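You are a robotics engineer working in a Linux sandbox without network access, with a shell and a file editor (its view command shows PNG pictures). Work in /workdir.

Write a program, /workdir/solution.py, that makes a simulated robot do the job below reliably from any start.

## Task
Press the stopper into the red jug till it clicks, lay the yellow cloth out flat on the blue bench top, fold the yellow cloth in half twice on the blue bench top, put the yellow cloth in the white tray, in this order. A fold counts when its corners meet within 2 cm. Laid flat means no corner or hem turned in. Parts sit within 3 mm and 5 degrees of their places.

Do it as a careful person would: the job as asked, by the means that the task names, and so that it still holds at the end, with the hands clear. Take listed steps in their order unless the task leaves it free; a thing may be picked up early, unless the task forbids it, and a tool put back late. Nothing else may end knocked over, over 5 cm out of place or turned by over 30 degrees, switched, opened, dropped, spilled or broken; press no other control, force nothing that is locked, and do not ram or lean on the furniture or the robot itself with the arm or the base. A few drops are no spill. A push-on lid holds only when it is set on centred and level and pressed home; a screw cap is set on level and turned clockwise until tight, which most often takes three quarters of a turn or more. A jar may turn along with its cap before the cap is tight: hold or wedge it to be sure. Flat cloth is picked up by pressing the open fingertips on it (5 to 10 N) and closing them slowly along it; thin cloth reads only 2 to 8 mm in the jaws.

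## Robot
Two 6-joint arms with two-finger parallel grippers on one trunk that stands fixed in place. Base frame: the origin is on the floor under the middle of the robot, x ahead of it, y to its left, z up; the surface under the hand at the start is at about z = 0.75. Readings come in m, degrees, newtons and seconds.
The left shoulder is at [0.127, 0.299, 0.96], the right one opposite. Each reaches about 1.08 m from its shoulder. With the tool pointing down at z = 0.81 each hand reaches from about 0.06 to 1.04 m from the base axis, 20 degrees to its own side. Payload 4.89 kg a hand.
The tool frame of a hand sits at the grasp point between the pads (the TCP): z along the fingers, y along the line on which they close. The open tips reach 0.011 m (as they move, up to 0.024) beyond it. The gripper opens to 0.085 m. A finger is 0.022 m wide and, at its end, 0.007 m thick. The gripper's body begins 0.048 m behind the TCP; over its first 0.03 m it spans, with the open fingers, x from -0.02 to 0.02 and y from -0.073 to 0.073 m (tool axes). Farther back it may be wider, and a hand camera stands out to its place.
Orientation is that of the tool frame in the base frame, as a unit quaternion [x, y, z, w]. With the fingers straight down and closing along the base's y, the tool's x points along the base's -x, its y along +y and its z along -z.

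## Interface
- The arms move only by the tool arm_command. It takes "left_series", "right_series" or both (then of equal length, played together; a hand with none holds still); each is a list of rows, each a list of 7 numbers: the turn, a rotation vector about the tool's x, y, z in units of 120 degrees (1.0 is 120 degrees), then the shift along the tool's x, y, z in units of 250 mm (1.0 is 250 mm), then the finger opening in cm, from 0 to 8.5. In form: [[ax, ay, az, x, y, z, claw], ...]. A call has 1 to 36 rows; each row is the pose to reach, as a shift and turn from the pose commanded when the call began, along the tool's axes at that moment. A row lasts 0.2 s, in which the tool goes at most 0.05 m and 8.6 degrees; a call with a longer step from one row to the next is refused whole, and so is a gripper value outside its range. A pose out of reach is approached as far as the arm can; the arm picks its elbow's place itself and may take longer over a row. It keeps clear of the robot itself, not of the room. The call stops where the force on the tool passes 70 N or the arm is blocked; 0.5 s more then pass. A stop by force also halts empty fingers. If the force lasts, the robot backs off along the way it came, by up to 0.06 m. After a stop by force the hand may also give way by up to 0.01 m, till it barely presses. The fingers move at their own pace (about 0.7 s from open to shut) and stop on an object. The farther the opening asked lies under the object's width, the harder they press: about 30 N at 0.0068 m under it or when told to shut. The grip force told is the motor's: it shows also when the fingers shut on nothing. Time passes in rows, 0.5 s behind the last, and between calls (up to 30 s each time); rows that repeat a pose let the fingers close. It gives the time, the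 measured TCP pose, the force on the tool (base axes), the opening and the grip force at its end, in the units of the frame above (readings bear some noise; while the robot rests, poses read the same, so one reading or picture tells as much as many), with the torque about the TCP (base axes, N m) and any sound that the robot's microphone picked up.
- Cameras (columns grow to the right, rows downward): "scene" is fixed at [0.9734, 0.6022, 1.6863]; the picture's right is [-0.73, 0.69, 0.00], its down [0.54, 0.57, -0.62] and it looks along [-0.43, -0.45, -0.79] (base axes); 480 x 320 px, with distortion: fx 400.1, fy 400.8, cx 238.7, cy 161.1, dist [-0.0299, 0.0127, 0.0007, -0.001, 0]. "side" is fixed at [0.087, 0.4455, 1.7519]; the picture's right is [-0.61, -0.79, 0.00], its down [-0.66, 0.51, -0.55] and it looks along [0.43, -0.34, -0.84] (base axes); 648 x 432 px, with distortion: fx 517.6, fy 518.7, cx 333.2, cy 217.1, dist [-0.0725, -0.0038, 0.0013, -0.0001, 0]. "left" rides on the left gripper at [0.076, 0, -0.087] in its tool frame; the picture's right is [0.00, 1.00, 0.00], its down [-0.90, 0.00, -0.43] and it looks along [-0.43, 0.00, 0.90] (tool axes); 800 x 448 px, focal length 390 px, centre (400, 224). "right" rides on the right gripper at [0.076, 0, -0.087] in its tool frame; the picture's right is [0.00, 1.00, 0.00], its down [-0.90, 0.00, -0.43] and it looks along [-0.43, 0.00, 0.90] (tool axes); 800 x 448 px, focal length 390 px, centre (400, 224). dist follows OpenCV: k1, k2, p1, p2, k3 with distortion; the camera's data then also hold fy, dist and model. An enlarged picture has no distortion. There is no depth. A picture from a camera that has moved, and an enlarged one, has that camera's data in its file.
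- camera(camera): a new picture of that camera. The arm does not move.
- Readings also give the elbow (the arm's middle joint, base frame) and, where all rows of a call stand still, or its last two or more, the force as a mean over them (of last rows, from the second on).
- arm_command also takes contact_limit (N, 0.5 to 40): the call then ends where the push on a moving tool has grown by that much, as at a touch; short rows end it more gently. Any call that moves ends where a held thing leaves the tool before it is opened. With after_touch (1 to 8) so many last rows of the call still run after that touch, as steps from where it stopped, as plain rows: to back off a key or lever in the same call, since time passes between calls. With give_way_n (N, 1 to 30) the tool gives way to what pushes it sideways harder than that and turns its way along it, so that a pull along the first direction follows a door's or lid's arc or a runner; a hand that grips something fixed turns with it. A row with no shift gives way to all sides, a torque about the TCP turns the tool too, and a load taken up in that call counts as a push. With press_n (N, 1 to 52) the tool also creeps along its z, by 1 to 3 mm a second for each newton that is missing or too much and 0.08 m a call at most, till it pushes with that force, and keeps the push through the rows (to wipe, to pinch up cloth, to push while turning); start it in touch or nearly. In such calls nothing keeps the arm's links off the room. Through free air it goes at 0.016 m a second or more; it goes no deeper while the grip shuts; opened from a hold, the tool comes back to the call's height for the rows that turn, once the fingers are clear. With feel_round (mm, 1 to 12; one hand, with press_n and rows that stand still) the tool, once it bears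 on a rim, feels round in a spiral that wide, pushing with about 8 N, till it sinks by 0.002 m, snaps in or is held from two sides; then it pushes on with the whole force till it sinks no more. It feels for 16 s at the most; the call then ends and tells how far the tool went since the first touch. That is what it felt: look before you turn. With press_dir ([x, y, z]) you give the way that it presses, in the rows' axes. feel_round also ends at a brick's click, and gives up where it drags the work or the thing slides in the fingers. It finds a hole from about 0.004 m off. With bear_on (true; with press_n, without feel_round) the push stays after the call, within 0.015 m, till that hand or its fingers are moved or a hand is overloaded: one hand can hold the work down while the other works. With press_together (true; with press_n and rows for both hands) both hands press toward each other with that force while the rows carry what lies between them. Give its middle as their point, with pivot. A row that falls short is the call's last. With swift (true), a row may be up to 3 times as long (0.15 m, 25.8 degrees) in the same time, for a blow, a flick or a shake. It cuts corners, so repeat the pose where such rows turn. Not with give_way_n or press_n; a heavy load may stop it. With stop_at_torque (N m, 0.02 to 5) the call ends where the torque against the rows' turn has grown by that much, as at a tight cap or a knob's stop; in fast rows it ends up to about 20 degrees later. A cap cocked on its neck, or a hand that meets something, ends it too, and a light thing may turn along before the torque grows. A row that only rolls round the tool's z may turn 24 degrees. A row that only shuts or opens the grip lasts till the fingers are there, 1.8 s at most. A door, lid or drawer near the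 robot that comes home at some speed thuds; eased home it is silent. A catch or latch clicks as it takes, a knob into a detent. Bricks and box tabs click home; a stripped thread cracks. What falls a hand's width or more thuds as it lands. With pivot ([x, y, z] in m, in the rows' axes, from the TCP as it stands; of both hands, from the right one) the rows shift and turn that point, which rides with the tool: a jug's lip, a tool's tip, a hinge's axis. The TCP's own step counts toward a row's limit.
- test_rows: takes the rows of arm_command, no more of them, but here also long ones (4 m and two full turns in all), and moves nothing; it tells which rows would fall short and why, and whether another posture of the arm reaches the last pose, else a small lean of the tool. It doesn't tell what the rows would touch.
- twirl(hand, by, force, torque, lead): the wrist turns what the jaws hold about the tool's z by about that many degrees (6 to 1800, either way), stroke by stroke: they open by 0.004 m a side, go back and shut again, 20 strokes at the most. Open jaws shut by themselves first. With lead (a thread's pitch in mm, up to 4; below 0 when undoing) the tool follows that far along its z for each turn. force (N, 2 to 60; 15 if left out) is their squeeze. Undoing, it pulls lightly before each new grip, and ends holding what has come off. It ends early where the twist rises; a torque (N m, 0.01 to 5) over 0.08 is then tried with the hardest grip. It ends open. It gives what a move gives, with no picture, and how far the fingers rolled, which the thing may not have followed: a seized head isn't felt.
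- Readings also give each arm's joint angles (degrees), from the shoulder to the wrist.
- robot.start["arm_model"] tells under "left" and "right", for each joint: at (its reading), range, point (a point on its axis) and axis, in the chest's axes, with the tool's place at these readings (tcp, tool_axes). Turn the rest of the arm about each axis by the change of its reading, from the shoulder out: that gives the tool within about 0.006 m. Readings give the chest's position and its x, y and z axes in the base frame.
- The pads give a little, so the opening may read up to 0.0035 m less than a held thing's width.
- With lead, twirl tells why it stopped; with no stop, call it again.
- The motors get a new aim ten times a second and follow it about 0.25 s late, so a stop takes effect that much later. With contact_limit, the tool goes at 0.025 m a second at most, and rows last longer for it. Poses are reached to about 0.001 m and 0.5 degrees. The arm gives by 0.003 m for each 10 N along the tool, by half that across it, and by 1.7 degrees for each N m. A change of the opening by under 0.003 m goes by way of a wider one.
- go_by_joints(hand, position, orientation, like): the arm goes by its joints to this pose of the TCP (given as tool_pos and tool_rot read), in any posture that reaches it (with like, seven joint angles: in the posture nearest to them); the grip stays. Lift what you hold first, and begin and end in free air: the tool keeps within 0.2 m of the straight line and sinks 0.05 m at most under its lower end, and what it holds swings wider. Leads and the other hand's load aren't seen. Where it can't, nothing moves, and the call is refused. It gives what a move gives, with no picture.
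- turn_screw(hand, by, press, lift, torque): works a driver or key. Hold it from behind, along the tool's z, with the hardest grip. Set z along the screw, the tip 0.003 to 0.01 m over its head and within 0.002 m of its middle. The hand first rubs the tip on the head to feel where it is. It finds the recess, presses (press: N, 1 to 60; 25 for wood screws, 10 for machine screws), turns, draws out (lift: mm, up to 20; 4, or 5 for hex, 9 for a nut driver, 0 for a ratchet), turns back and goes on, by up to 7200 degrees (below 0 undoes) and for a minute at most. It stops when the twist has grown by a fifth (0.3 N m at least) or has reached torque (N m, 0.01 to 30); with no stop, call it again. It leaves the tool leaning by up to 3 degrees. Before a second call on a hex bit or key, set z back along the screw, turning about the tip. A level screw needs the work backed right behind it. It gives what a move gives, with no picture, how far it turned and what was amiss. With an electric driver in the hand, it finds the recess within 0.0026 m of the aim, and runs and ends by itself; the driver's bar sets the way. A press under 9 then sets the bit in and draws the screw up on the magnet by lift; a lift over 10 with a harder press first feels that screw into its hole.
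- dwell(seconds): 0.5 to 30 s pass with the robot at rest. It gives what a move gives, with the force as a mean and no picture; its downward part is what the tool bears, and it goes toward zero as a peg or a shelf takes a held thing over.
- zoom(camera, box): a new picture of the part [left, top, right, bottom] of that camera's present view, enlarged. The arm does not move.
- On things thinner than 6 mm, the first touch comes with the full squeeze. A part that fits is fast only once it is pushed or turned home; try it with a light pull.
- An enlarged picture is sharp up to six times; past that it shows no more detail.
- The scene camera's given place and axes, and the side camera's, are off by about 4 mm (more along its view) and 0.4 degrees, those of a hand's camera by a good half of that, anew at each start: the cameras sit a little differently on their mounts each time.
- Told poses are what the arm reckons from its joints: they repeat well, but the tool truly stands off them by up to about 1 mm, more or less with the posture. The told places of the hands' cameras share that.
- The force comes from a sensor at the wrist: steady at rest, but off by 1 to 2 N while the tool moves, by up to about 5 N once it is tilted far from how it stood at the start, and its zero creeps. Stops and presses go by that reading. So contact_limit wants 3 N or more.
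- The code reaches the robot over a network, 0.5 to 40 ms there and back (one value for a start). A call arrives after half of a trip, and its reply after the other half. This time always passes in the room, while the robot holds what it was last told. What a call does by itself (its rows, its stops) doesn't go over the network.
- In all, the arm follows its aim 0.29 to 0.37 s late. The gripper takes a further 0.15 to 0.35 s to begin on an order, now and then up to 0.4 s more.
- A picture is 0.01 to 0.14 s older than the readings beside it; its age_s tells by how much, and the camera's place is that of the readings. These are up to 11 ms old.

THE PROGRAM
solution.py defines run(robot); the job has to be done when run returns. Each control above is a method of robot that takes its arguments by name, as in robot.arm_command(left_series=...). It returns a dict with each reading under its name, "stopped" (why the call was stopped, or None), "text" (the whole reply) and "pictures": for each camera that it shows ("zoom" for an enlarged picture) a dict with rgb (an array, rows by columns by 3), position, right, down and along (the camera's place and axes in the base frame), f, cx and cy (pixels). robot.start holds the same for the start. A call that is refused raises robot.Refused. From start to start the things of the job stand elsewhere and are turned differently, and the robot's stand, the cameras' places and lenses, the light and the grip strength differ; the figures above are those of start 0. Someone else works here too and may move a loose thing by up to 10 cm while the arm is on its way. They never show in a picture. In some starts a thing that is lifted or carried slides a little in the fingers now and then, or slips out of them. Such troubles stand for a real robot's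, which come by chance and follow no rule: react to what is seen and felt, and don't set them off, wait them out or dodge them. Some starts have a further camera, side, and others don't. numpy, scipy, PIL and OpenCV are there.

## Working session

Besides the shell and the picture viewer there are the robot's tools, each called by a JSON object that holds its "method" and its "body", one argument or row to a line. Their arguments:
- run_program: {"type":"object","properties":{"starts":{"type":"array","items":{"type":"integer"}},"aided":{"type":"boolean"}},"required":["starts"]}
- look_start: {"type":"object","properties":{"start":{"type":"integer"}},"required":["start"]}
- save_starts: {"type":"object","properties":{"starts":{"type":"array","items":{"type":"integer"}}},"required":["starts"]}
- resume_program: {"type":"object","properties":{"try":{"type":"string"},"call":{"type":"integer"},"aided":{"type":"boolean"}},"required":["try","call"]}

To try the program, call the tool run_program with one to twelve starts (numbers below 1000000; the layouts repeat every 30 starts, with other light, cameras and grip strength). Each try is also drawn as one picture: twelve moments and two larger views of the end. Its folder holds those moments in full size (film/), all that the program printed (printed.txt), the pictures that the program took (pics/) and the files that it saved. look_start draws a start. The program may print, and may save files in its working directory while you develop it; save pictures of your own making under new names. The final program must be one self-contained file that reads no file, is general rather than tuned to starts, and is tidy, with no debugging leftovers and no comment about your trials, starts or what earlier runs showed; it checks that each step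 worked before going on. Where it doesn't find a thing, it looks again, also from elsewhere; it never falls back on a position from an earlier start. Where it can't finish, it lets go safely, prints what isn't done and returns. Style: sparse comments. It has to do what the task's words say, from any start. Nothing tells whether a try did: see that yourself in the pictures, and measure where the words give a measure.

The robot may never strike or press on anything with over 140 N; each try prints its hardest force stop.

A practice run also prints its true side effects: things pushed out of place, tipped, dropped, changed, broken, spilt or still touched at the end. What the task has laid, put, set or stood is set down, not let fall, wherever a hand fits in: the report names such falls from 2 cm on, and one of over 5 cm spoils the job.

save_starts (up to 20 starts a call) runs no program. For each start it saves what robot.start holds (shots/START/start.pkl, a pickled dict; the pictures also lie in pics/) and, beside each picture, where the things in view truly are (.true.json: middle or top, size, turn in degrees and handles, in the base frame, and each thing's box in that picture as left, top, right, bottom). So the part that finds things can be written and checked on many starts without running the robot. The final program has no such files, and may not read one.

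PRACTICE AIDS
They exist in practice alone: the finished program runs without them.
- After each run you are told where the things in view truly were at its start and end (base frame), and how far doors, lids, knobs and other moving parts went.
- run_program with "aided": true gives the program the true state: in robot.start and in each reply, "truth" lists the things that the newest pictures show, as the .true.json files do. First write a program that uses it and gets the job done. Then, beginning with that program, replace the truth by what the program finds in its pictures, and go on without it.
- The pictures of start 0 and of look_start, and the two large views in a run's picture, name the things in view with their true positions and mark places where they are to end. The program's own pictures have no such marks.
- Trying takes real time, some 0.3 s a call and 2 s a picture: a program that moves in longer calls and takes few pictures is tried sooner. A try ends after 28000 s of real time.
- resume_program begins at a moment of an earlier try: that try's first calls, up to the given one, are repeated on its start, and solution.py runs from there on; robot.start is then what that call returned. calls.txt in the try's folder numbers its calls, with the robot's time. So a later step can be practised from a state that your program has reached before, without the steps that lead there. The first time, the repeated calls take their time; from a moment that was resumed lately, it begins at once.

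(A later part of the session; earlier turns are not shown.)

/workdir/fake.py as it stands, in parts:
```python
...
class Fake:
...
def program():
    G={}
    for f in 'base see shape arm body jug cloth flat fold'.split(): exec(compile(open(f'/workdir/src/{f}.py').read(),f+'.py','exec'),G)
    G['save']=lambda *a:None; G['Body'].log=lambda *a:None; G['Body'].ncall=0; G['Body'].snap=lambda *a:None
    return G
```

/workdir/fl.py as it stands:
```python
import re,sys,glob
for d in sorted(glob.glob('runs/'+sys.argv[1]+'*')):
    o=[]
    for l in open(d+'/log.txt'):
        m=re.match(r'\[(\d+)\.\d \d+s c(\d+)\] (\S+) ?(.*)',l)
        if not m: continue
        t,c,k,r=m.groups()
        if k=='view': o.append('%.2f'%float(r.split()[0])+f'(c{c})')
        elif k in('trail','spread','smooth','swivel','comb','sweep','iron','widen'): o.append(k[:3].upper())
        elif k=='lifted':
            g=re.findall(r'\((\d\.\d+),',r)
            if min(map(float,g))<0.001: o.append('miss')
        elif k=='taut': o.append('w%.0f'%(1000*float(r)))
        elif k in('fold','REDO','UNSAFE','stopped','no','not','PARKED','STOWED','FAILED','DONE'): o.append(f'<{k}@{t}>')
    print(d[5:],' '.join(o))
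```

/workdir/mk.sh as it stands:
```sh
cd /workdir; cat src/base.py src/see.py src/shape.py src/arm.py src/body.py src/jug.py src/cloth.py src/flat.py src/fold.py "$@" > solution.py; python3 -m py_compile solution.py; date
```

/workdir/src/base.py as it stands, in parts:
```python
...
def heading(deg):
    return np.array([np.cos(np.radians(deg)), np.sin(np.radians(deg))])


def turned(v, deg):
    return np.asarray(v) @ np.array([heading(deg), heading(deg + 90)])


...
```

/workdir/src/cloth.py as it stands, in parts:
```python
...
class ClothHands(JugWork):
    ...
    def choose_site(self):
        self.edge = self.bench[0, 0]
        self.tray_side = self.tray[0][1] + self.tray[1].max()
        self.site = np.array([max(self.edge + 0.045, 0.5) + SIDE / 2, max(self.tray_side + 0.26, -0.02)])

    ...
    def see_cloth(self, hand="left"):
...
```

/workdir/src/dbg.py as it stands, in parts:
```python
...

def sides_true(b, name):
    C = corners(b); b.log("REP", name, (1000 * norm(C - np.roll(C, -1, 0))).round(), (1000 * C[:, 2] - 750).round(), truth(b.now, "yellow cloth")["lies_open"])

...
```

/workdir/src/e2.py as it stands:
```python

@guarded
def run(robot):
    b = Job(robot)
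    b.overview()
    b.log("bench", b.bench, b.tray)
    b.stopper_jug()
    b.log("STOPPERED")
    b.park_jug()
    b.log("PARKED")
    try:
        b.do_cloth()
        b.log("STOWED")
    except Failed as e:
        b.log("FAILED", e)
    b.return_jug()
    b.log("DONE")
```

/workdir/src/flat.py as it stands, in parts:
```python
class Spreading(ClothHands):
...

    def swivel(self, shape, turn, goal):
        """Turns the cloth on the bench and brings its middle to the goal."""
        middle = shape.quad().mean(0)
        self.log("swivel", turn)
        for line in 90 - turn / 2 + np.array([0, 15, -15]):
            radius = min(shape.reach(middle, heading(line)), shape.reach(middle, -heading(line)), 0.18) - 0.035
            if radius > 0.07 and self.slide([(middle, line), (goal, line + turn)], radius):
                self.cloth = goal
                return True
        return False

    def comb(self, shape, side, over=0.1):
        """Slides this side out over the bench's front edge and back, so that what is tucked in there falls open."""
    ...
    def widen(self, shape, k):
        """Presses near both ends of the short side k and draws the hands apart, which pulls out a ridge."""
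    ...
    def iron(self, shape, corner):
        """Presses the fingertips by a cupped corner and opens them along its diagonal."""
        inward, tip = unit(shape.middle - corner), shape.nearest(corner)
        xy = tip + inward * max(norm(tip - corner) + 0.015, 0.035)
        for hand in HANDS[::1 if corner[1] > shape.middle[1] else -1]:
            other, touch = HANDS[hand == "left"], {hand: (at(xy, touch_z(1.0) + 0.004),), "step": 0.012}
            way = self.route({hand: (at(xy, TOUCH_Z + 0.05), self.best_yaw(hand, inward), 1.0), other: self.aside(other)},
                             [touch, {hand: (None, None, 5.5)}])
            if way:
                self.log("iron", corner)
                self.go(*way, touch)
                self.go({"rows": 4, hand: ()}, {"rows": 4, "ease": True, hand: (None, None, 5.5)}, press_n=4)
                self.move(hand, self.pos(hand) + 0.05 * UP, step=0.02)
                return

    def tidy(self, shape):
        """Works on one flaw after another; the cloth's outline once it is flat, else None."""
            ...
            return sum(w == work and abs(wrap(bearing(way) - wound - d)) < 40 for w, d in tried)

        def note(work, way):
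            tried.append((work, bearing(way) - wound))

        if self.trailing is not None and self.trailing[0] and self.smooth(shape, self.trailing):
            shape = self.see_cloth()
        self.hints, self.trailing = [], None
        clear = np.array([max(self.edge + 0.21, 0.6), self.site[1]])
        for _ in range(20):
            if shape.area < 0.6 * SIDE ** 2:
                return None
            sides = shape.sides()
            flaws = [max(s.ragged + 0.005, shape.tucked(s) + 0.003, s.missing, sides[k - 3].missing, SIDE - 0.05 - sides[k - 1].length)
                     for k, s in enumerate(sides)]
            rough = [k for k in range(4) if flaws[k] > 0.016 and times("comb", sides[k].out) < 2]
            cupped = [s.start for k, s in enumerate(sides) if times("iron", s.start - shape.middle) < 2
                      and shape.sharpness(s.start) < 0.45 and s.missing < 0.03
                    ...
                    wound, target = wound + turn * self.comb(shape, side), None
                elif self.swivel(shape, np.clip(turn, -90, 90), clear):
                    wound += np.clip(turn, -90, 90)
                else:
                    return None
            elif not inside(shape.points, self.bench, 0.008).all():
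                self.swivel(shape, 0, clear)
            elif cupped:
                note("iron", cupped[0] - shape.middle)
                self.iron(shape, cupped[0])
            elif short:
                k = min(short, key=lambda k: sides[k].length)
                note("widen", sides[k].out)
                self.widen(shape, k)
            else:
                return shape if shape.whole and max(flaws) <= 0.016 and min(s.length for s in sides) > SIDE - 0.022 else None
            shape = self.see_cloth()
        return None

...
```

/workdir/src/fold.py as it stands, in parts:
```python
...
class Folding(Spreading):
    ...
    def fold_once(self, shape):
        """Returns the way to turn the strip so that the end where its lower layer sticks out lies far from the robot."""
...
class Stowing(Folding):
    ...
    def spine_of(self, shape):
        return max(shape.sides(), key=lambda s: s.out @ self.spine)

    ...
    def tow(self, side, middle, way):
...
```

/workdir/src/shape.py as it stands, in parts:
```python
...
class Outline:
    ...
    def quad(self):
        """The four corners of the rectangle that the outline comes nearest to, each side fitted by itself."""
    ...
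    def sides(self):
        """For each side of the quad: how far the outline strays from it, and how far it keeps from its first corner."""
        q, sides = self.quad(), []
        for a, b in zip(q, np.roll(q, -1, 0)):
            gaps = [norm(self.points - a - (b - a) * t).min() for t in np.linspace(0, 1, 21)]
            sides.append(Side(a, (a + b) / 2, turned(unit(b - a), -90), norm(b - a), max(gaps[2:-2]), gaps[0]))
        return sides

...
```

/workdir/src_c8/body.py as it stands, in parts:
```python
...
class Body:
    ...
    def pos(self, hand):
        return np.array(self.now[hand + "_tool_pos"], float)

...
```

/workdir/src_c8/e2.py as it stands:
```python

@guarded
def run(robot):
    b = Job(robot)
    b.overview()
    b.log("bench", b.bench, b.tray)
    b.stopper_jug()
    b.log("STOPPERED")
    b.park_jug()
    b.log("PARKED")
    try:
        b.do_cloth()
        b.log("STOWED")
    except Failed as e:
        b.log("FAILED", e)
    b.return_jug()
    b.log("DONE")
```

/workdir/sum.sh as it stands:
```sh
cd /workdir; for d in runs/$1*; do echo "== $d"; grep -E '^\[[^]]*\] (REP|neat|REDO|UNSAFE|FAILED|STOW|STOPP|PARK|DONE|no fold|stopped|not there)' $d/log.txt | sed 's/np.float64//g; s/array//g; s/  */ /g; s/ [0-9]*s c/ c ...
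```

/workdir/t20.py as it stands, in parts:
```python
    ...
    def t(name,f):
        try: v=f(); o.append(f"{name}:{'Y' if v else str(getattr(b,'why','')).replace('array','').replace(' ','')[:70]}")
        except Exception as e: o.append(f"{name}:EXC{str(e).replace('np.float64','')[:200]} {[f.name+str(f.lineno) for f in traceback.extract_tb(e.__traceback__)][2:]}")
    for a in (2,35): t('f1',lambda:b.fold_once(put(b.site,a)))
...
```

```bash
cd /workdir && cat > t27.py <<'E'
from fake import *
import traceback
G=program(); G['hung']=G['report']=G['sides_true']=lambda *a:None; G['corners']=lambda b:np.zeros(3)
sq=np.array([[-1,-1],[1,-1],[1,1],[-1,1]])*0.1675
for n in eval(sys.argv[1]):
    r=Fake(n); b=G['Job'](r); b.bench=r.bench; b.tray=(r.tray,np.array([.115,.115]),0.,True); b.jug=np.array([b.bench[0, 0] + 0.065, b.bench[1, 1] - 0.07]); b.choose_site()
    def put(c,a,sc=1,h="left"): r.cloth=c+turned(sq*sc,a); b.cloth=c; return b.see_cloth(h)
    o=[]
    def t(name,f):
        try: v=f(); o.append(f"{name}:{'Y' if v else str(getattr(b,'why','')).replace('array','').replace(' ','')[:70]}")
        except Exception as e: o.append(f"{name}:EXC{str(e).replace('np.float64','')[:200]} {[f.name+str(f.lineno) for f in traceback.extract_tb(e.__traceback__)][2:]}")
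    c=np.array([max(b.edge+0.24,0.6),b.site[1]])
    for k in range(4):
        t('wid',lambda:b.widen(put(c,3,.94),k))
    for k in range(4):
        sh=put(c,3); n0=b.now['time']; t('iron',lambda:b.iron(sh,sh.sides()[k].start) or b.pos('left')[2]<.9 or b.pos('right')[2]<.9)
    sh=put(c,5,[.75,1]); t('comb',lambda:b.comb(sh,min(sh.sides(),key=lambda s:s.out[0])))
    t('f1',lambda:b.fold_once(put(b.cloth,2)))
    b.spine=heading(-90)
    t('tow',lambda:b.tow(b.spine_of(put(r.tray+[0,.186+.082],0,.49,"right")),r.tray,heading(-90)))
    t('tidy',lambda:b.tidy(put(c,3)))
    print(n,round(b.edge,2),*o)
E
python3 t27.py 'range(0,30,4)' 2>&1 | cut -c1-400; rm -f log.txt *.pkl
```

```text
0 0.38 wid:Y wid:Y wid:Y wid:Y iron:Y iron:Y iron:Y iron:Y comb:Y f1:Y tow:Y tidy:Y
4 0.48 wid:Y wid:Y wid:Y wid:Y iron:Y iron:Y iron:Y iron:Y comb:Y f1:Y tow:Y tidy:Y
8 0.53 wid:Y wid:('gap',np.float64(0.00011718968702785666),[np.float64(0.32738149625170 wid:Y wid:Y iron:Y iron:Y iron:('reach','left',([0.828,0.001,0.993]),([13.746,0.,0.])) iron:Y comb:Y f1:Y tow:Y tidy:Y
12 0.43 wid:Y wid:Y wid:Y wid:Y iron:Y iron:Y iron:Y iron:Y comb:Y f1:Y tow:Y tidy:Y
16 0.38 wid:Y wid:Y wid:Y wid:Y iron:Y iron:Y iron:Y iron:Y comb:Y f1:Y tow:Y tidy:Y
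20 0.48 wid:Y wid:Y wid:Y wid:Y iron:Y iron:Y iron:Y iron:Y comb:Y f1:Y tow:Y tidy:Y
24 0.53 wid:Y wid:('gap',np.float64(0.0018685033674183688),[np.float64(0.362214917894380 wid:Y wid:('gap',np.float64(-0.0011887125283196447),[np.float64(0.35203119729621 iron:Y iron:Y iron:Y iron:Y comb:Y f1:Y tow:Y tidy:Y
28 0.48 wid:Y wid:Y wid:Y wid:Y iron:Y iron:Y iron:Y iron:Y comb:Y f1:Y tow:Y tidy:Y
```

```bash
cd /workdir && python3 - <<'E'
def sub(f,a,b):
    s=open(f).read(); assert s.count(a)==1,(f,a,s.count(a)); open(f,'w').write(s.replace(a,b))
sub('src/flat.py','''                note("widen", sides[k].out)
                self.widen(shape, k)
''','''                if self.widen(shape, k):
                    note("widen", sides[k].out)
                else:
                    wound += 50 * self.swivel(shape, 50, clear)
''')
sub('src/flat.py','''                note("iron", cupped[0] - shape.middle)
                self.iron(shape, cupped[0])
''','''                if self.iron(shape, cupped[0]):
                    note("iron", cupped[0] - shape.middle)
                else:
                    wound += 50 * self.swivel(shape, 50, clear)
''')
sub('src/flat.py','''step=0.02)
                return
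''','''step=0.02)
                return True
        return False
''')
E
sh mk.sh src/dbg.py src/e2.py; cat > t28.py <<'E'
from fake import *
G=program(); G['hung']=G['report']=G['sides_true']=lambda *a:None; G['corners']=lambda b:np.zeros(3)
sq=np.array([[-1,-1],[1,-1],[1,1],[-1,1]])*0.1675
r=Fake(8); b=G['Job'](r); b.bench=r.bench; b.tray=(r.tray,np.array([.115,.115]),0.,True); b.jug=np.array([b.bench[0, 0] + 0.065, b.bench[1, 1] - 0.07]); b.choose_site()
def put(c,a,sc=1,h="left"): r.cloth=c+turned(sq*sc,a); b.cloth=c; return b.see_cloth(h)
c=np.array([max(b.edge+0.24,0.6),b.site[1]])
safe=b.safe
def s2(*a,**k):
    v=safe(*a,**k)
    if not v: print('   ',str(b.why)[:200])
    return v
b.safe=s2
for k in range(4):
    sh=put(c,3); print(sh.sides()[k].start,b.iron(sh,sh.sides()[k].start))
E
python3 t28.py; rm -f log.txt *.pkl
```

```text
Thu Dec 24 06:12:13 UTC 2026
[0.593 0.243] True
[ 0.611 -0.091] True
    ('reach', 'right', array([ 0.902, -0.055,  0.843]), array([48.112,  0.   ,  0.   ]))
    ('reach', 'right', array([ 0.895, -0.059,  0.85 ]), array([13.746,  0.   ,  0.   ]))
    ('reach', 'right', array([ 0.892, -0.06 ,  0.895]), array([48.112,  0.   ,  0.   ]))
    ('reach', 'right', array([ 0.881, -0.065,  0.925]), array([20.619,  0.   ,  0.   ]))
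    ('reach', 'right', array([ 0.89 , -0.061,  0.892]), array([48.112,  0.   ,  0.   ]))
    ('reach', 'right', array([ 0.89 , -0.061,  0.892]), array([34.366,  0.   ,  0.   ]))
    ('reach', 'left', array([ 0.87 , -0.022,  0.848]), array([48.112,  0.   ,  0.   ]))
    ('reach', 'left', array([ 0.866, -0.02 ,  0.85 ]), array([13.746,  0.   ,  0.   ]))
    ('reach', 'left', array([ 0.849, -0.01 ,  0.942]), array([48.112,  0.   ,  0.   ]))
    ('reach', 'left', array([ 0.844, -0.007,  0.95 ]), array([13.746,  0.   ,  0.   ]))
    ('reach', 'left', array([0.828, 0.001, 0.993]), array([48.112,  0.   ,  0.   ]))
    ('reach', 'left', array([0.828, 0.001, 0.993]), array([13.746,  0.   ,  0.   ]))
[ 0.946 -0.073] False
[0.927 0.261] True
```

```bash
cd /workdir && python3 - <<'E'
s=open('src/flat.py').read()
s=s.replace('wound += 50 * self.swivel(shape, 50, clear)','wound += 90 * self.swivel(shape, 90)').replace(', clear)',')')
s=s.replace('''        clear = np.array([max(self.edge + 0.21, 0.6), self.site[1]])
''','')
s=s.replace('''    def swivel(self, shape, turn, goal):
        """Turns the cloth on the bench and brings its middle to the goal."""
        middle = shape.quad().mean(0)
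''','''    def swivel(self, shape, turn):
        """Turns the cloth on the bench and brings it just clear of the front edge."""
        middle = shape.quad().mean(0)
        goal = np.array([max(self.edge + 0.035 - turned(shape.points - middle, turn)[:, 0].min(), 0.6), self.site[1]])
''')
open('src/flat.py','w').write(s)
E
sh mk.sh src/dbg.py src/e2.py; grep -n "clear" src/flat.py; python3 t28.py | tail -1; rm -f log.txt *.pkl
```

```text
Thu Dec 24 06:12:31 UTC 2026
103:        """Turns the cloth on the bench and brings it just clear of the front edge."""
[0.927 0.261] True
```

{"method": "run_program", "body": {
  "starts": [32,36,45,46,47,48],
  "aided": true
}}

```text
start 32: the program ran to its end; ended at 783 s after 359 calls; force stops 0; side effects: none; picture: runs/067_start32/film.png
truly, at the start (base frame, m): small red jug middle [0.481, 0.068, 0.842], turned 80.0 degrees; small black stopper middle [0.53, 0.332, 0.77], turned -147.0 degrees; yellow cloth middle [0.635, 0.167, 0.77], its own corners [[0.55, 0.217, 0.751], [0.624, 0.102, 0.751], [0.615, 0.094, 0.767], [0.659, 0.27, 0.751]], 25% lying open; blue bench top top [0.675, -0.07, 0.75], turned -90.0 degrees; tray top [0.545, -0.39, 0.754], turned -90.0 degrees; white tray middle [0.545, -0.39, 0.766], turned -90.0 degrees
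truly, at the end (base frame, m): small red jug middle [0.481, 0.069, 0.842], turned 80.0 degrees; small black stopper middle [0.483, 0.08, 0.931], turned -149.0 degrees; yellow cloth middle [0.542, -0.388, 0.758], its own corners [[0.47, -0.301, 0.757], [0.468, -0.301, 0.755], [0.458, -0.317, 0.756], [0.479, -0.326, 0.758]], 26% lying open; blue bench top top [0.675, -0.07, 0.75], turned -90.0 degrees; tray top [0.545, -0.39, 0.754], turned -90.0 degrees; white tray middle [0.545, -0.39, 0.766], turned -90.0 degrees

start 36: the program ran to its end; ended at 604 s after 330 calls; force stops 0; side effects: none; picture: runs/067_start36/film.png
truly, at the start (base frame, m): small red jug middle [0.669, 0.186, 0.842], turned -144.0 degrees; small black stopper middle [0.664, 0.318, 0.77], turned 68.0 degrees; yellow cloth middle [0.877, 0.183, 0.767], its own corners [[0.78, 0.223, 0.751], [0.859, 0.107, 0.751], [0.866, 0.068, 0.78], [0.949, 0.268, 0.751]], 33% lying open; blue bench top top [0.875, -0.07, 0.75], turned -90.0 degrees; tray top [0.745, -0.39, 0.754], turned -90.0 degrees; white tray middle [0.745, -0.39, 0.766], turned -90.0 degrees
truly, at the end (base frame, m): small red jug middle [0.667, 0.188, 0.842], turned -144.0 degrees; small black stopper middle [0.658, 0.183, 0.931], turned 70.0 degrees; yellow cloth middle [0.724, 0.002, 0.751], its own corners [[0.529, -0.128, 0.751], [0.593, 0.193, 0.751], [0.921, 0.134, 0.754], [0.855, -0.191, 0.751]], 100% lying open; blue bench top top [0.875, -0.07, 0.75], turned -90.0 degrees; tray top [0.745, -0.39, 0.754], turned -90.0 degrees; white tray middle [0.745, -0.39, 0.766], turned -90.0 degrees

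start 45: the program ran to its end; ended at 728 s after 349 calls; force stops 0; side effects: none; picture: runs/067_start45/film.png
truly, at the start (base frame, m): small red jug middle [0.5, 0.064, 0.842], turned 174.0 degrees; small black stopper middle [0.44, 0.225, 0.77], turned -104.0 degrees; yellow cloth middle [0.69, 0.204, 0.771], its own corners [[0.597, 0.206, 0.771], [0.691, 0.122, 0.751], [0.67, 0.119, 0.775], [0.699, 0.304, 0.751]], 24% lying open; blue bench top top [0.675, -0.07, 0.75], turned -90.0 degrees; tray top [0.545, -0.39, 0.754], turned -90.0 degrees; white tray middle [0.545, -0.39, 0.766], turned -90.0 degrees
truly, at the end (base frame, m): small red jug middle [0.498, 0.063, 0.842], turned 174.0 degrees; small black stopper middle [0.486, 0.065, 0.931], turned -104.0 degrees; yellow cloth middle [0.575, 0.008, 0.758], its own corners [[0.695, 0.027, 0.753], [0.647, 0.027, 0.75], [0.636, -0.076, 0.751], [0.635, -0.087, 0.762]], 28% lying open; blue bench top top [0.675, -0.07, 0.75], turned -90.0 degrees; tray top [0.545, -0.39, 0.754], turned -90.0 degrees; white tray middle [0.545, -0.39, 0.766], turned -90.0 degrees

start 46: the program ran to its end; ended at 779 s after 373 calls; force stops 0; side effects: none; picture: runs/067_start46/film.png
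truly, at the start (base frame, m): small red jug middle [0.525, 0.279, 0.842], turned 145.0 degrees; small black stopper middle [0.503, 0.412, 0.77], turned 169.0 degrees; yellow cloth middle [0.703, 0.271, 0.769], its own corners [[0.608, 0.301, 0.773], [0.67, 0.209, 0.751], [0.713, 0.127, 0.751], [0.728, 0.355, 0.751]], 33% lying open; blue bench top top [0.725, -0.02, 0.75], turned -90.0 degrees; tray top [0.595, -0.34, 0.754], turned -90.0 degrees; white tray middle [0.595, -0.34, 0.766], turned -90.0 degrees
truly, at the end (base frame, m): small red jug middle [0.526, 0.278, 0.842], turned 145.0 degrees; small black stopper middle [0.517, 0.284, 0.931], turned 170.0 degrees; yellow cloth middle [0.575, -0.337, 0.759], its own corners [[0.625, -0.232, 0.755], [0.619, -0.255, 0.769], [0.635, -0.25, 0.755], [0.629, -0.239, 0.755]], 26% lying open; blue bench top top [0.725, -0.02, 0.75], turned -90.0 degrees; tray top [0.595, -0.34, 0.754], turned -90.0 degrees; white tray middle [0.595, -0.34, 0.766], turned -90.0 degrees

start 47: the program ran to its end; ended at 1425 s after 663 calls; force stops 0; side effects: none; picture: runs/067_start47/film.png
truly, at the start (base frame, m): small red jug middle [0.593, 0.063, 0.842], turned -152.0 degrees; small black stopper middle [0.642, 0.365, 0.77], turned 130.0 degrees; yellow cloth middle [0.825, 0.196, 0.771], its own corners [[0.734, 0.172, 0.772], [0.835, 0.097, 0.751], [0.791, 0.121, 0.788], [0.788, 0.278, 0.75]], 22% lying open; blue bench top top [0.825, -0.07, 0.75], turned -90.0 degrees; tray top [0.695, -0.39, 0.754], turned -90.0 degrees; white tray middle [0.695, -0.39, 0.766], turned -90.0 degrees
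truly, at the end (base frame, m): small red jug middle [0.591, 0.065, 0.842], turned -152.0 degrees; small black stopper middle [0.581, 0.059, 0.931], turned 129.0 degrees; yellow cloth middle [0.693, -0.125, 0.755], its own corners [[0.755, -0.034, 0.751], [0.751, -0.074, 0.755], [0.779, -0.054, 0.759], [0.762, -0.044, 0.752]], 26% lying open; blue bench top top [0.825, -0.07, 0.75], turned -90.0 degrees; tray top [0.695, -0.39, 0.754], turned -90.0 degrees; white tray middle [0.695, -0.39, 0.766], turned -90.0 degrees

start 48: the program ran to its end; ended at 515 s after 262 calls; force stops 0; side effects: none; picture: runs/067_start48/film.png
truly, at the start (base frame, m): small red jug middle [0.64, 0.224, 0.842], turned -153.0 degrees; small black stopper middle [0.709, 0.437, 0.77], turned 81.0 degrees; yellow cloth middle [0.849, 0.342, 0.77], its own corners [[0.754, 0.339, 0.775], [0.835, 0.229, 0.757], [0.815, 0.272, 0.757], [0.84, 0.452, 0.751]], 25% lying open; blue bench top top [0.825, 0.03, 0.75], turned -90.0 degrees; tray top [0.695, -0.29, 0.754], turned -90.0 degrees; white tray middle [0.695, -0.29, 0.766], turned -90.0 degrees
truly, at the end (base frame, m): small red jug middle [0.64, 0.222, 0.842], turned -153.0 degrees; small black stopper middle [0.63, 0.217, 0.931], turned 81.0 degrees; yellow cloth middle [0.589, 0.096, 0.756], its own corners [[0.692, 0.061, 0.754], [0.654, 0.007, 0.751], [0.659, 0.012, 0.751], [0.659, 0.014, 0.758]], 25% lying open; blue bench top top [0.825, 0.03, 0.75], turned -90.0 degrees; tray top [0.695, -0.29, 0.754], turned -90.0 degrees; white tray middle [0.695, -0.29, 0.766], turned -90.0 degrees
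```

```bash
cd /workdir; python3 fl.py 067; sh sum.sh 067 | grep -v -E 'STOPP|PARK|REP down' | cut -c1-150
```

```text
067_start32 <PARKED@53> 0.25(c38) TRA 0.33(c50) SPR w270 0.45(c64) 0.45(c66) SPR miss <no@147> 0.48(c79) SPR <stopped@174> w270 0.41(c94) 0.41(c96) SPR w233 0.72(c111) SMO 0.76(c118) COM 0.87(c127) SWI 0.86(c134) SWI 0.85(c141) COM 0.98(c152) IRO 0.99(c157) IRO 0.99(c162) IRO 1.00(c167) IRO 0.99(c172) <fold@373> 0.47(c190) <REDO@410> 0.47(c192) SPR w291 0.52(c205) 0.51(c207) SPR w312 0.90(c220) SMO 0.92(c227) COM 0.86(c236) SWI 0.87(c243) SWI 0.88(c250) COM 0.99(c259) IRO 1.01(c264) IRO 1.01(c269) IRO 1.00(c274) IRO 1.00(c279) <fold@630> 0.51(c297) 0.51(c304) <fold@679> 0.25(c322) 0.26(c337) 0.27(c350) <REDO@766> <FAILED@766> <DONE@783>
067_start36 <PARKED@54> 0.33(c38) TRA 0.39(c50) SPR <stopped@108> w236 0.28(c65) 0.28(c67) SPR miss <no@149> 0.28(c80) SPR <stopped@170> w213 0.35(c93) 0.35(c95) TRA 0.34(c107) SPR w385 0.59(c124) 0.58(c126) SPR w311 0.93(c142) SMO 1.00(c149) <fold@302> 0.46(c168) <REDO@339> 0.46(c170) SPR w328 0.71(c183) SMO 0.71(c192) SWI 0.73(c199) SWI 0.74(c208) COM 0.75(c219) SWI 0.73(c226) COM 0.73(c235) SWI 0.73(c242) COM <UNSAFE@530> <UNSAFE@533> <UNSAFE@535> <UNSAFE@538> <UNSAFE@540> <UNSAFE@543> <UNSAFE@545> <UNSAFE@548> <UNSAFE@550> <UNSAFE@552> <UNSAFE@555> <UNSAFE@557> <UNSAFE@560> <UNSAFE@562> <UNSAFE@565> <UNSAFE@567> <UNSAFE@570> <UNSAFE@572> <UNSAFE@574> <UNSAFE@577> <UNSAFE@579> <UNSAFE@582> <UNSAFE@584> <UNSAFE@587> <FAILED@588> <DONE@603>
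067_start45 <PARKED@51> 0.24(c38) TRA 0.44(c49) SPR <stopped@99> w219 0.39(c62) 0.39(c64) SPR w393 0.47(c82) 0.47(c84) SPR w262 0.75(c97) SMO 0.76(c104) COM 0.86(c113) SWI 0.86(c120) COM 0.98(c129) IRO 0.98(c134) <fold@279> 0.44(c152) <REDO@310> 0.44(c154) SPR w314 0.45(c170) 0.44(c172) SPR miss <no@365> 0.41(c183) SPR w317 0.64(c196) SPR w284 0.95(c209) SMO 0.99(c216) SWI 0.98(c223) COM 0.99(c232) IRO 1.00(c237) IRO 1.00(c242) SWI 1.00(c249) COM 1.00(c260) IRO 1.01(c265) IRO 1.00(c272) COM 0.93(c283) IRO 0.98(c290) IRO 1.01(c297) <fold@627> 0.51(c315) 0.51(c322) <fold@680> 0.28(c340) <REDO@710> <FAILED@710> <DONE@727>
067_start46 <PARKED@55> 0.33(c44) TRA 0.38(c57) SPR w267 0.37(c69) 0.37(c71) SPR w249 0.45(c86) 0.45(c88) SPR w241 0.46(c100) 0.46(c102) SPR w283 0.47(c116) 0.47(c118) SPR w302 0.44(c130) 0.44(c132) SPR w247 0.46(c147) 0.46(c149) SPR w258 0.45(c164) 0.45(c166) SPR w243 0.37(c178) 0.36(c180) TRA 0.31(c191) SPR w243 0.44(c203) 0.43(c205) SPR w274 0.43(c218) SPR w234 0.68(c231) SMO 0.76(c240) COM 0.95(c249) SWI 0.96(c256) COM 0.96(c267) IRO 0.97(c274) IRO 0.98(c279) IRO 0.98(c284) IRO 0.99(c289) <fold@626> 0.50(c307) 0.50(c314) <fold@674> 0.25(c332) 0.25(c347) 0.25(c360) 0.25(c362) <STOWED@765> <DONE@779>
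067_start47 <PARKED@62> 0.24(c40) TRA 0.37(c52) SPR w228 0.43(c64) SPR w264 0.84(c80) SMO 0.89(c87) SWI 0.89(c94) COM 0.92(c105) SWI 0.93(c112) COM 0.93(c121) COM 0.96(c130) SWI 0.95(c139) COM 0.98(c148) IRO 1.00(c155) IRO 1.00(c162) IRO 1.00(c169) IRO 1.00(c176) <fold@377> 0.47(c194) 0.47(c201) <fold@426> 0.25(c219) <REDO@461> 0.25(c221) TRA 0.33(c233) SPR w243 0.41(c246) 0.40(c248) SPR w226 0.34(c260) 0.34(c262) SPR w198 0.48(c276) 0.48(c278) SPR w282 0.45(c291) 0.44(c293) SPR w261 0.48(c306) 0.48(c308) SPR miss <no@680> 0.52(c321) TRA 0.28(c333) SPR w253 0.31(c345) 0.31(c347) TRA miss SPR miss <no@781> 0.31(c370) TRA 0.30(c381) SPR w310 0.36(c393) 0.37(c395) TRA 0.24(c407) SPR w278 0.37(c420) 0.36(c422) TRA 0.25(c433) SPR w341 0.37(c449) 0.37(c451) TRA 0.35(c463) SPR w226 0.43(c475) 0.44(c477) SPR w257 0.59(c489) SPR w237 0.89(c501) SMO 0.97(c510) IRO 0.96(c517) IRO 0.96(c524) IRO 0.96(c531) IRO 0.99(c536) IRO 0.99(c543) <fold@1193> 0.50(c561) 0.51(c568) <fold@1247> 0.26(c586) 0.26(c601) miss 0.26(c614) 0.26(c621) miss 0.26(c634) 0.26(c641) miss 0.26(c654) <REDO@1408> <FAILED@1408> <DONE@1424>
067_start48 <PARKED@56> 0.24(c44) TRA 0.54(c55) SPR w315 0.97(c69) SMO 0.98(c76) IRO 0.98(c83) IRO 0.98(c90) SWI 0.97(c99) IRO 0.98(c106) IRO 0.98(c113) <fold@210> 0.45(c131) <REDO@245> 0.45(c133) SPR w314 0.52(c146) 0.52(c148) SPR w355 0.37(c164) 0.36(c166) SPR w394 0.51(c187) 0.51(c189) SPR w302 0.88(c203) SMO 0.96(c210) <fold@413> 0.46(c228) 0.46(c235) <fold@464> 0.24(c253) <REDO@498> <FAILED@498> <DONE@515>
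== runs/067_start32
[174.4 c88] stopped stopped in row 13 (left hand): the held thing left the tool; the commanded pose is now the measured one
[373.0 c172] REP flat [328. 336. 324. 322.] [ 1. 1. 6. 28.] 0.99
[399.0 c183] REP hang [0.002, 0.002] (-27,+169,z-174) (-8,-158,z-176) (-4,-172,z-152) (+17,+152,z-150) w297 [ 1.2 0.2 -0.4]
[410.5 c190] neat? 179:337/1/4 -91:169/2/5 4:341/5/14 90:143/2/0
[410.5 c190] REP seen spread 339 (-13,-171,z1) (+20,+156,z1) (+1,+168,z7) (-7,-153,z29)
[410.5 c190] REDO
[630.0 c279] REP flat [333. 331. 333. 334.] [1. 1. 1. 1.] 0.99
[649.3 c290] REP hang [0.002, 0.002] (-6,-160,z-172) (-8,+161,z-172) (-7,+181,z-145) (-13,-144,z-152) w298 [ 0.3 -1.1 0.2]
[661.0 c297] neat? -178:337/1/7 -89:168/1/8 2:346/2/6 94:168/3/7
[661.0 c297] REP seen spread 342 (+11,+175,z2) (+5,-156,z1) (-2,-167,z1) (-14,+148,z1)
[679.3 c304] neat? -109:337/1/6 -20:164/2/5 71:349/1/6 164:169/2/9
[679.3 c304] REP seen spread 344 (+3,+176,z1) (+12,-156,z1) (+5,-168,z1) (-21,+147,z1)
[703.7 c315] REP hang [0.0082, 0.0031] (+10,+73,z-159) (-12,+83,z-162) (-10,+93,z-153) (+0,+59,z-123) w133 [ 0.8 -1. -0.2]
[715.4 c322] neat? -175:168/5/7 -87:163/3/6 1:170/3/6 94:177/2/14
[715.4 c322] REP seen spread 34 (+13,+0,z4) (+10,-3,z1) (-4,-13,z3) (-18,+14,z4)
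[718.1 c324] REP pack spread 34 (+13,+0,z4) (+10,-3,z1) (-4,-13,z3) (-18,+14,z4)
[740.9 c337] neat? -91:172/4/8 -3:165/9/12 84:175/2/7 178:179/3/15
[740.9 c337] REP seen spread 35 (+13,+1,z4) (+10,-1,z1) (-3,-13,z4) (-20,+12,z4)
[766.9 c350] neat? -178:191/4/12 -85:171/2/9 -1:164/10/13 87:178/2/7
[766.9 c350] REP seen spread 27 (+10,+1,z7) (+10,-1,z5) (-6,-11,z6) (-15,+10,z8)
[766.9 c350] REDO
[766.9 c350] FAILED the cloth is not folded and in the tray
[783.3 c359] DONE
== runs/067_start36
[108.2 c57] stopped stopped in row 15 (left hand): the held thing left the tool; the commanded pose is now the measured one
[170.7 c87] stopped stopped in row 7 (left hand): the held thing left the tool; the commanded pose is now the measured one
[302.0 c149] REP flat [329. 335. 328. 329.] [9. 2. 6. 3.] 0.98
[327.3 c161] REP hang [0.0019, 0.0019] (+17,-164,z-149) (+17,+162,z-157) (+5,+190,z-127) (-0,-135,z-190) w297 [ 0.4 0.4 -0.1]
[339.0 c168] neat? -178:348/7/8 -91:159/10/4 5:359/6/25 93:139/19/20
[339.0 c168] REP seen spread 361 (+2,+181,z8) (+5,-151,z2) (-39,-178,z1) (+31,+148,z1)
[339.0 c168] REDO
[530.9 c251] UNSAFE ('no clear way for the arm', ('reach', 'left', ([0.6439, 0.008 , 1.1728]), ([ 0., -16., 0.])))
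[533.4 c254] UNSAFE ('no clear way for the arm', ('reach', 'left', ([0.6439, 0.008 , 1.1728]), ([ 0., -16., 0.])))
[535.8 c257] UNSAFE ('no clear way for the arm', ('reach', 'left', ([0.6439, 0.008 , 1.1728]), ([ 0., -16., 0.])))
[538.2 c260] UNSAFE ('no clear way for the arm', ('reach', 'left', ([0.6439, 0.008 , 1.1728]), ([ 0., -16., 0.])))
[540.7 c263] UNSAFE ('no clear way for the arm', ('reach', 'left', ([0.6439, 0.008 , 1.1728]), ([ 0., -16., 0.])))
[543.1 c266] UNSAFE ('no clear way for the arm', ('reach', 'left', ([0.6439, 0.008 , 1.1728]), ([ 0., -16., 0.])))
[545.6 c269] UNSAFE ('no clear way for the arm', ('reach', 'left', ([0.6439, 0.008 , 1.1728]), ([ 0., -16., 0.])))
[548.0 c272] UNSAFE ('no clear way for the arm', ('reach', 'left', ([0.6439, 0.008 , 1.1728]), ([ 0., -16., 0.])))
[550.5 c275] UNSAFE ('no clear way for the arm', ('reach', 'left', ([0.6439, 0.008 , 1.1728]), ([ 0., -16., 0.])))
[552.9 c278] UNSAFE ('no clear way for the arm', ('reach', 'left', ([0.6439, 0.008 , 1.1728]), ([ 0., -16., 0.])))
[555.3 c281] UNSAFE ('no clear way for the arm', ('reach', 'left', ([0.6439, 0.008 , 1.1728]), ([ 0., -16., 0.])))
[557.8 c284] UNSAFE ('no clear way for the arm', ('reach', 'left', ([0.6439, 0.008 , 1.1728]), ([ 0., -16., 0.])))
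[560.2 c287] UNSAFE ('no clear way for the arm', ('reach', 'left', ([0.6439, 0.008 , 1.1728]), ([ 0., -16., 0.])))
[562.7 c290] UNSAFE ('no clear way for the arm', ('reach', 'left', ([0.6439, 0.008 , 1.1728]), ([ 0., -16., 0.])))
[565.1 c293] UNSAFE ('no clear way for the arm', ('reach', 'left', ([0.6439, 0.008 , 1.1728]), ([ 0., -16., 0.])))
[567.6 c296] UNSAFE ('no clear way for the arm', ('reach', 'left', ([0.6439, 0.008 , 1.1728]), ([ 0., -16., 0.])))
[570.0 c299] UNSAFE ('no clear way for the arm', ('reach', 'left', ([0.6439, 0.008 , 1.1728]), ([ 0., -16., 0.])))
[572.5 c302] UNSAFE ('no clear way for the arm', ('reach', 'left', ([0.6439, 0.008 , 1.1728]), ([ 0., -16., 0.])))
[574.9 c305] UNSAFE ('no clear way for the arm', ('reach', 'left', ([0.6439, 0.008 , 1.1728]), ([ 0., -16., 0.])))
[577.3 c308] UNSAFE ('no clear way for the arm', ('reach', 'left', ([0.6439, 0.008 , 1.1728]), ([ 0., -16., 0.])))
[579.8 c311] UNSAFE ('no clear way for the arm', ('reach', 'left', ([0.6439, 0.008 , 1.1728]), ([ 0., -16., 0.])))
[582.2 c314] UNSAFE ('no clear way for the arm', ('reach', 'left', ([0.6439, 0.008 , 1.1728]), ([ 0., -16., 0.])))
[584.7 c317] UNSAFE ('no clear way for the arm', ('reach', 'left', ([0.6439, 0.008 , 1.1728]), ([ 0., -16., 0.])))
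[587.1 c320] UNSAFE ('no clear way for the arm', ('reach', 'left', ([0.6439, 0.008 , 1.1728]), ([ 0., -16., 0.])))
[588.3 c321] FAILED the cloth could not be laid flat
[603.5 c330] DONE
== runs/067_start45
[99.3 c56] stopped stopped in row 15 (left hand): the held thing left the tool; the commanded pose is now the measured one
[279.0 c134] REP flat [324. 328. 327. 326.] [13. 1. 1. 1.] 0.97
[298.5 c145] REP hang [0.0123, 0.0023] (-67,-172,z-140) (-10,+142,z-174) (-19,+167,z-158) (-9,-160,z-153) w293 [-0.3 0.1 -0.3]
[310.3 c152] neat? -179:337/2/6 -84:133/6/12 -5:324/10/1 90:167/1/12
[310.3 c152] REP seen spread 341 (-46,+159,z1) (+23,-129,z7) (+17,-176,z1) (+7,+146,z1)
[310.3 c152] REDO
[627.4 c297] REP flat [324. 322. 328. 332.] [ 1. 1. 6. 13.] 1.0
[650.8 c308] REP hang [0.002, 0.0023] (+25,+162,z-166) (-4,-146,z-168) (+11,-176,z-144) (+17,+153,z-151) w298 [-0.1 -0.3 -0.7]
[662.5 c315] neat? -93:167/3/4 -1:345/3/15 90:170/1/3 180:336/3/3
[662.5 c315] REP seen spread 342 (+8,-169,z8) (+2,+152,z11) (-10,+173,z8) (+1,-155,z13)
[680.4 c322] neat? -165:169/2/4 -72:345/4/17 19:168/1/3 108:333/2/2
[680.4 c322] REP seen spread 342 (+6,-169,z8) (+4,+152,z11) (-8,+172,z8) (-1,-155,z13)
[699.5 c333] REP hang [0.0092, 0.012] (+3,+36,z-215) (-15,+19,z-210) (-33,-61,z-161) (+9,-78,z-141) w133 [ 0. 0.7 -0.7]
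[710.9 c340] neat? 176:157/3/1 -90:136/5/3 -27:284/104/3 111:271/104/131
[710.9 c340] REP seen spread 129 (+42,-54,z3) (-6,-54,z0) (-17,+49,z1) (-18,+60,z12)
[710.9 c340] REDO
[710.9 c340] FAILED the cloth is not folded and in the tray
[727.9 c349] DONE
== runs/067_start46
[626.6 c289] REP flat [323. 324. 326. 323.] [11. 9. 1. 5.] 0.99
[644.6 c300] REP hang [0.0125, 0.0122] (-30,+160,z-173) (-2,+159,z-152) (-2,-166,z-160) (-15,-159,z-173) w294 [-0.2 0.7 0.4]
[656.5 c307] neat? -180:331/2/3 -93:168/2/1 1:337/3/7 89:166/2/5
[656.5 c307] REP seen spread 334 (+4,-168,z1) (-9,-160,z12) (+1,+166,z9) (+4,+163,z11)
[674.7 c314] neat? -163:168/1/1 -72:336/2/8 17:167/5/5 108:334/1/1
[674.7 c314] REP seen spread 335 (+5,-168,z1) (-7,-161,z12) (-1,+166,z10) (+3,+162,z11)
[699.8 c325] REP hang [0.0029, 0.0035] (-10,-77,z-158) (+11,-69,z-151) (-20,-77,z-156) (-12,-77,z-155) w133 [0.2 1. 0. ]
[711.3 c332] neat? 178:171/2/13 -88:172/3/8 2:168/3/7 91:161/4/1
[711.3 c332] REP seen spread 26 (+7,+3,z1) (+4,-11,z13) (-12,+5,z1) (+0,+3,z1)
[713.9 c334] REP pack spread 26 (+7,+3,z1) (+4,-11,z13) (-12,+5,z1) (+0,+3,z1)
[736.7 c347] neat? -177:161/4/4 -90:169/2/14 3:172/2/5 94:171/2/8
[736.7 c347] REP seen spread 25 (+8,+3,z1) (+4,-11,z13) (-12,+5,z1) (+1,+3,z1)
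[761.4 c360] neat? -168:158/8/12 -80:178/6/15 17:182/5/15 108:164/2/6
[761.4 c360] REP seen spread 28 (+12,-2,z5) (-11,-8,z19) (-6,+8,z5) (+5,+2,z5)
[765.4 c364] REP tray spread 28 (+12,-2,z5) (-11,-8,z19) (-6,+8,z5) (+5,+2,z5)
[765.4 c364] STOWED
[779.0 c373] DONE
== runs/067_start47
[377.4 c176] REP flat [321. 322. 327. 332.] [ 1. 15. 1. 3.] 0.99
[396.5 c187] REP hang [0.0019, 0.0023] (-11,+139,z-188) (-18,-152,z-117) (-6,-168,z-156) (-2,+161,z-157) w300 [ 0.8 -1.1 -0.4]
[408.1 c194] neat? -89:158/4/19 -3:330/8/1 87:154/2/13 177:340/6/0
[408.1 c194] REP seen spread 327 (+30,-141,z3) (-54,+139,z1) (+11,+164,z1) (+12,-163,z2)
[426.4 c201] neat? -159:163/5/20 -71:334/7/2 20:154/6/14 108:337/10/2
[426.4 c201] REP seen spread 328 (+21,-143,z3) (-45,+144,z1) (+22,+163,z1) (+2,-164,z1)
[449.2 c212] REP hang [0.0027, 0.0042] (-4,-94,z-121) (+4,-10,z-155) (-20,-82,z-148) (-10,-69,z-134) w124 [-0.3 -0.9 0.5]
[461.0 c219] neat? -102:159/3/17 -14:173/6/14 74:171/18/2 170:186/15/30
[461.0 c219] REP seen spread 114 (-14,+38,z5) (+5,-74,z12) (+0,+19,z1) (+9,+17,z1)
[461.0 c219] REDO
[1193.2 c543] REP flat [308. 312. 326. 325.] [4. 1. 1. 1.] 0.96
[1217.6 c554] REP hang [0.0019, 0.0019] (-16,+170,z-170) (-1,+138,z-158) (-2,-170,z-172) (-4,-159,z-172) w296 [ 0.7 -0.3 -0.8]
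[1229.4 c561] neat? -180:333/2/2 -93:164/3/1 -0:350/8/11 93:167/7/22
[1229.4 c561] REP seen spread 343 (-6,-176,z1) (-4,-142,z1) (+6,+166,z1) (+3,+153,z1)
[1247.6 c568] neat? -162:165/2/2 -70:349/6/8 23:170/9/25 110:333/2/2
[1247.6 c568] REP seen spread 345 (-14,-177,z1) (-10,-142,z1) (+14,+166,z1) (+11,+154,z1)
[1271.2 c579] REP hang [0.0027, 0.003] (+11,-48,z-158) (+10,-49,z-117) (-2,-75,z-154) (-1,-59,z-154) w131 [-0.4 -6.7 -0.2]
[1284.0 c586] neat? -179:172/2/9 -92:177/2/4 4:173/9/19 89:169/3/1
[1284.0 c586] REP seen spread 39 (+17,-7,z1) (-22,-11,z5) (-3,+17,z9) (+7,+0,z3)
[1286.7 c588] REP pack spread 39 (+17,-7,z1) (-22,-11,z5) (-3,+17,z9) (+7,+0,z3)
[1309.9 c601] neat? -91:172/3/9 -3:180/4/2 93:168/9/21 175:169/3/1
[1309.9 c601] REP seen spread 40 (+18,-6,z1) (-21,-11,z5) (-4,+16,z9) (+7,+0,z2)
[1337.6 c614] neat? -90:170/2/8 -2:180/4/2 94:169/11/21 177:168/3/2
[1337.6 c614] REP seen spread 41 (+18,-6,z1) (-23,-11,z5) (-3,+17,z9) (+8,-0,z2)
[1351.0 c621] neat? -90:168/2/8 -3:182/5/1 94:170/11/21 177:169/3/2
[1351.0 c621] REP seen spread 41 (+18,-7,z1) (-23,-11,z5) (-3,+17,z9) (+8,+0,z2)
[1371.5 c634] neat? 178:168/3/2 -90:168/1/7 -2:181/5/1 95:170/11/21
[1371.5 c634] REP seen spread 40 (+18,-7,z1) (-22,-11,z5) (-2,+17,z9) (+8,+0,z2)
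[1385.4 c641] neat? -89:168/1/7 -2:182/5/1 95:171/12/21 178:168/3/2
[1385.4 c641] REP seen spread 41 (+18,-6,z1) (-23,-10,z5) (-2,+18,z9) (+8,-0,z2)
[1408.2 c654] neat? 179:168/3/2 -89:171/2/7 -0:179/3/2 95:168/9/20
[1408.2 c654] REP seen spread 40 (+18,-7,z1) (-22,-11,z5) (-2,+17,z9) (+8,+0,z2)
[1408.2 c654] REDO
[1408.2 c654] FAILED the cloth is not folded and in the tray
[1424.5 c663] DONE
== runs/067_start48
[210.4 c113] REP flat [332. 331. 329. 330.] [1. 1. 1. 1.] 0.99
[233.9 c124] REP hang [0.002, 0.0016] (-21,+163,z-193) (+8,-162,z-196) (+6,-166,z-158) (+10,+163,z-160) w296 [0. 0.4 0.3]
[245.4 c131] neat? -91:147/3/2 -1:335/1/3 91:153/4/4 -179:329/4/1
[245.4 c131] REP seen spread 341 (-6,-173,z1) (-19,+164,z1) (+13,+167,z5) (+12,-160,z22)
[245.4 c131] REDO
[413.0 c210] REP flat [328. 333. 320. 329.] [1. 1. 4. 1.] 0.98
[434.8 c221] REP hang [0.0024, 0.002] (-12,+175,z-149) (-11,-154,z-174) (+2,-167,z-154) (+0,+160,z-156) w289 [-0.6 -0.1 0.4]
[446.5 c228] neat? -180:335/4/2 -91:152/2/10 0:344/6/5 93:152/13/18
[446.5 c228] REP seen spread 344 (-19,-171,z3) (+10,+157,z2) (+3,+172,z5) (+7,-157,z1)
[464.5 c235] neat? -163:154/2/9 -71:347/3/7 23:152/13/18 109:332/4/2
[464.5 c235] REP seen spread 346 (-23,-172,z2) (+12,+158,z3) (+5,+172,z4) (+7,-157,z1)
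[486.8 c246] REP hang [0.0036, 0.0024] (+21,-29,z-173) (+7,-81,z-137) (-1,-72,z-155) (+18,-70,z-138) w124 [-0.4 -0.6 0.5]
[498.6 c253] neat? 176:141/2/3 -93:190/13/4 5:177/27/30 99:167/6/12
[498.6 c253] REP seen spread 66 (+26,-38,z4) (-12,+16,z1) (-7,+12,z1) (-7,+10,z8)
[498.6 c253] REDO
[498.6 c253] FAILED the cloth is not folded and in the tray
[515.0 c262] DONE
```

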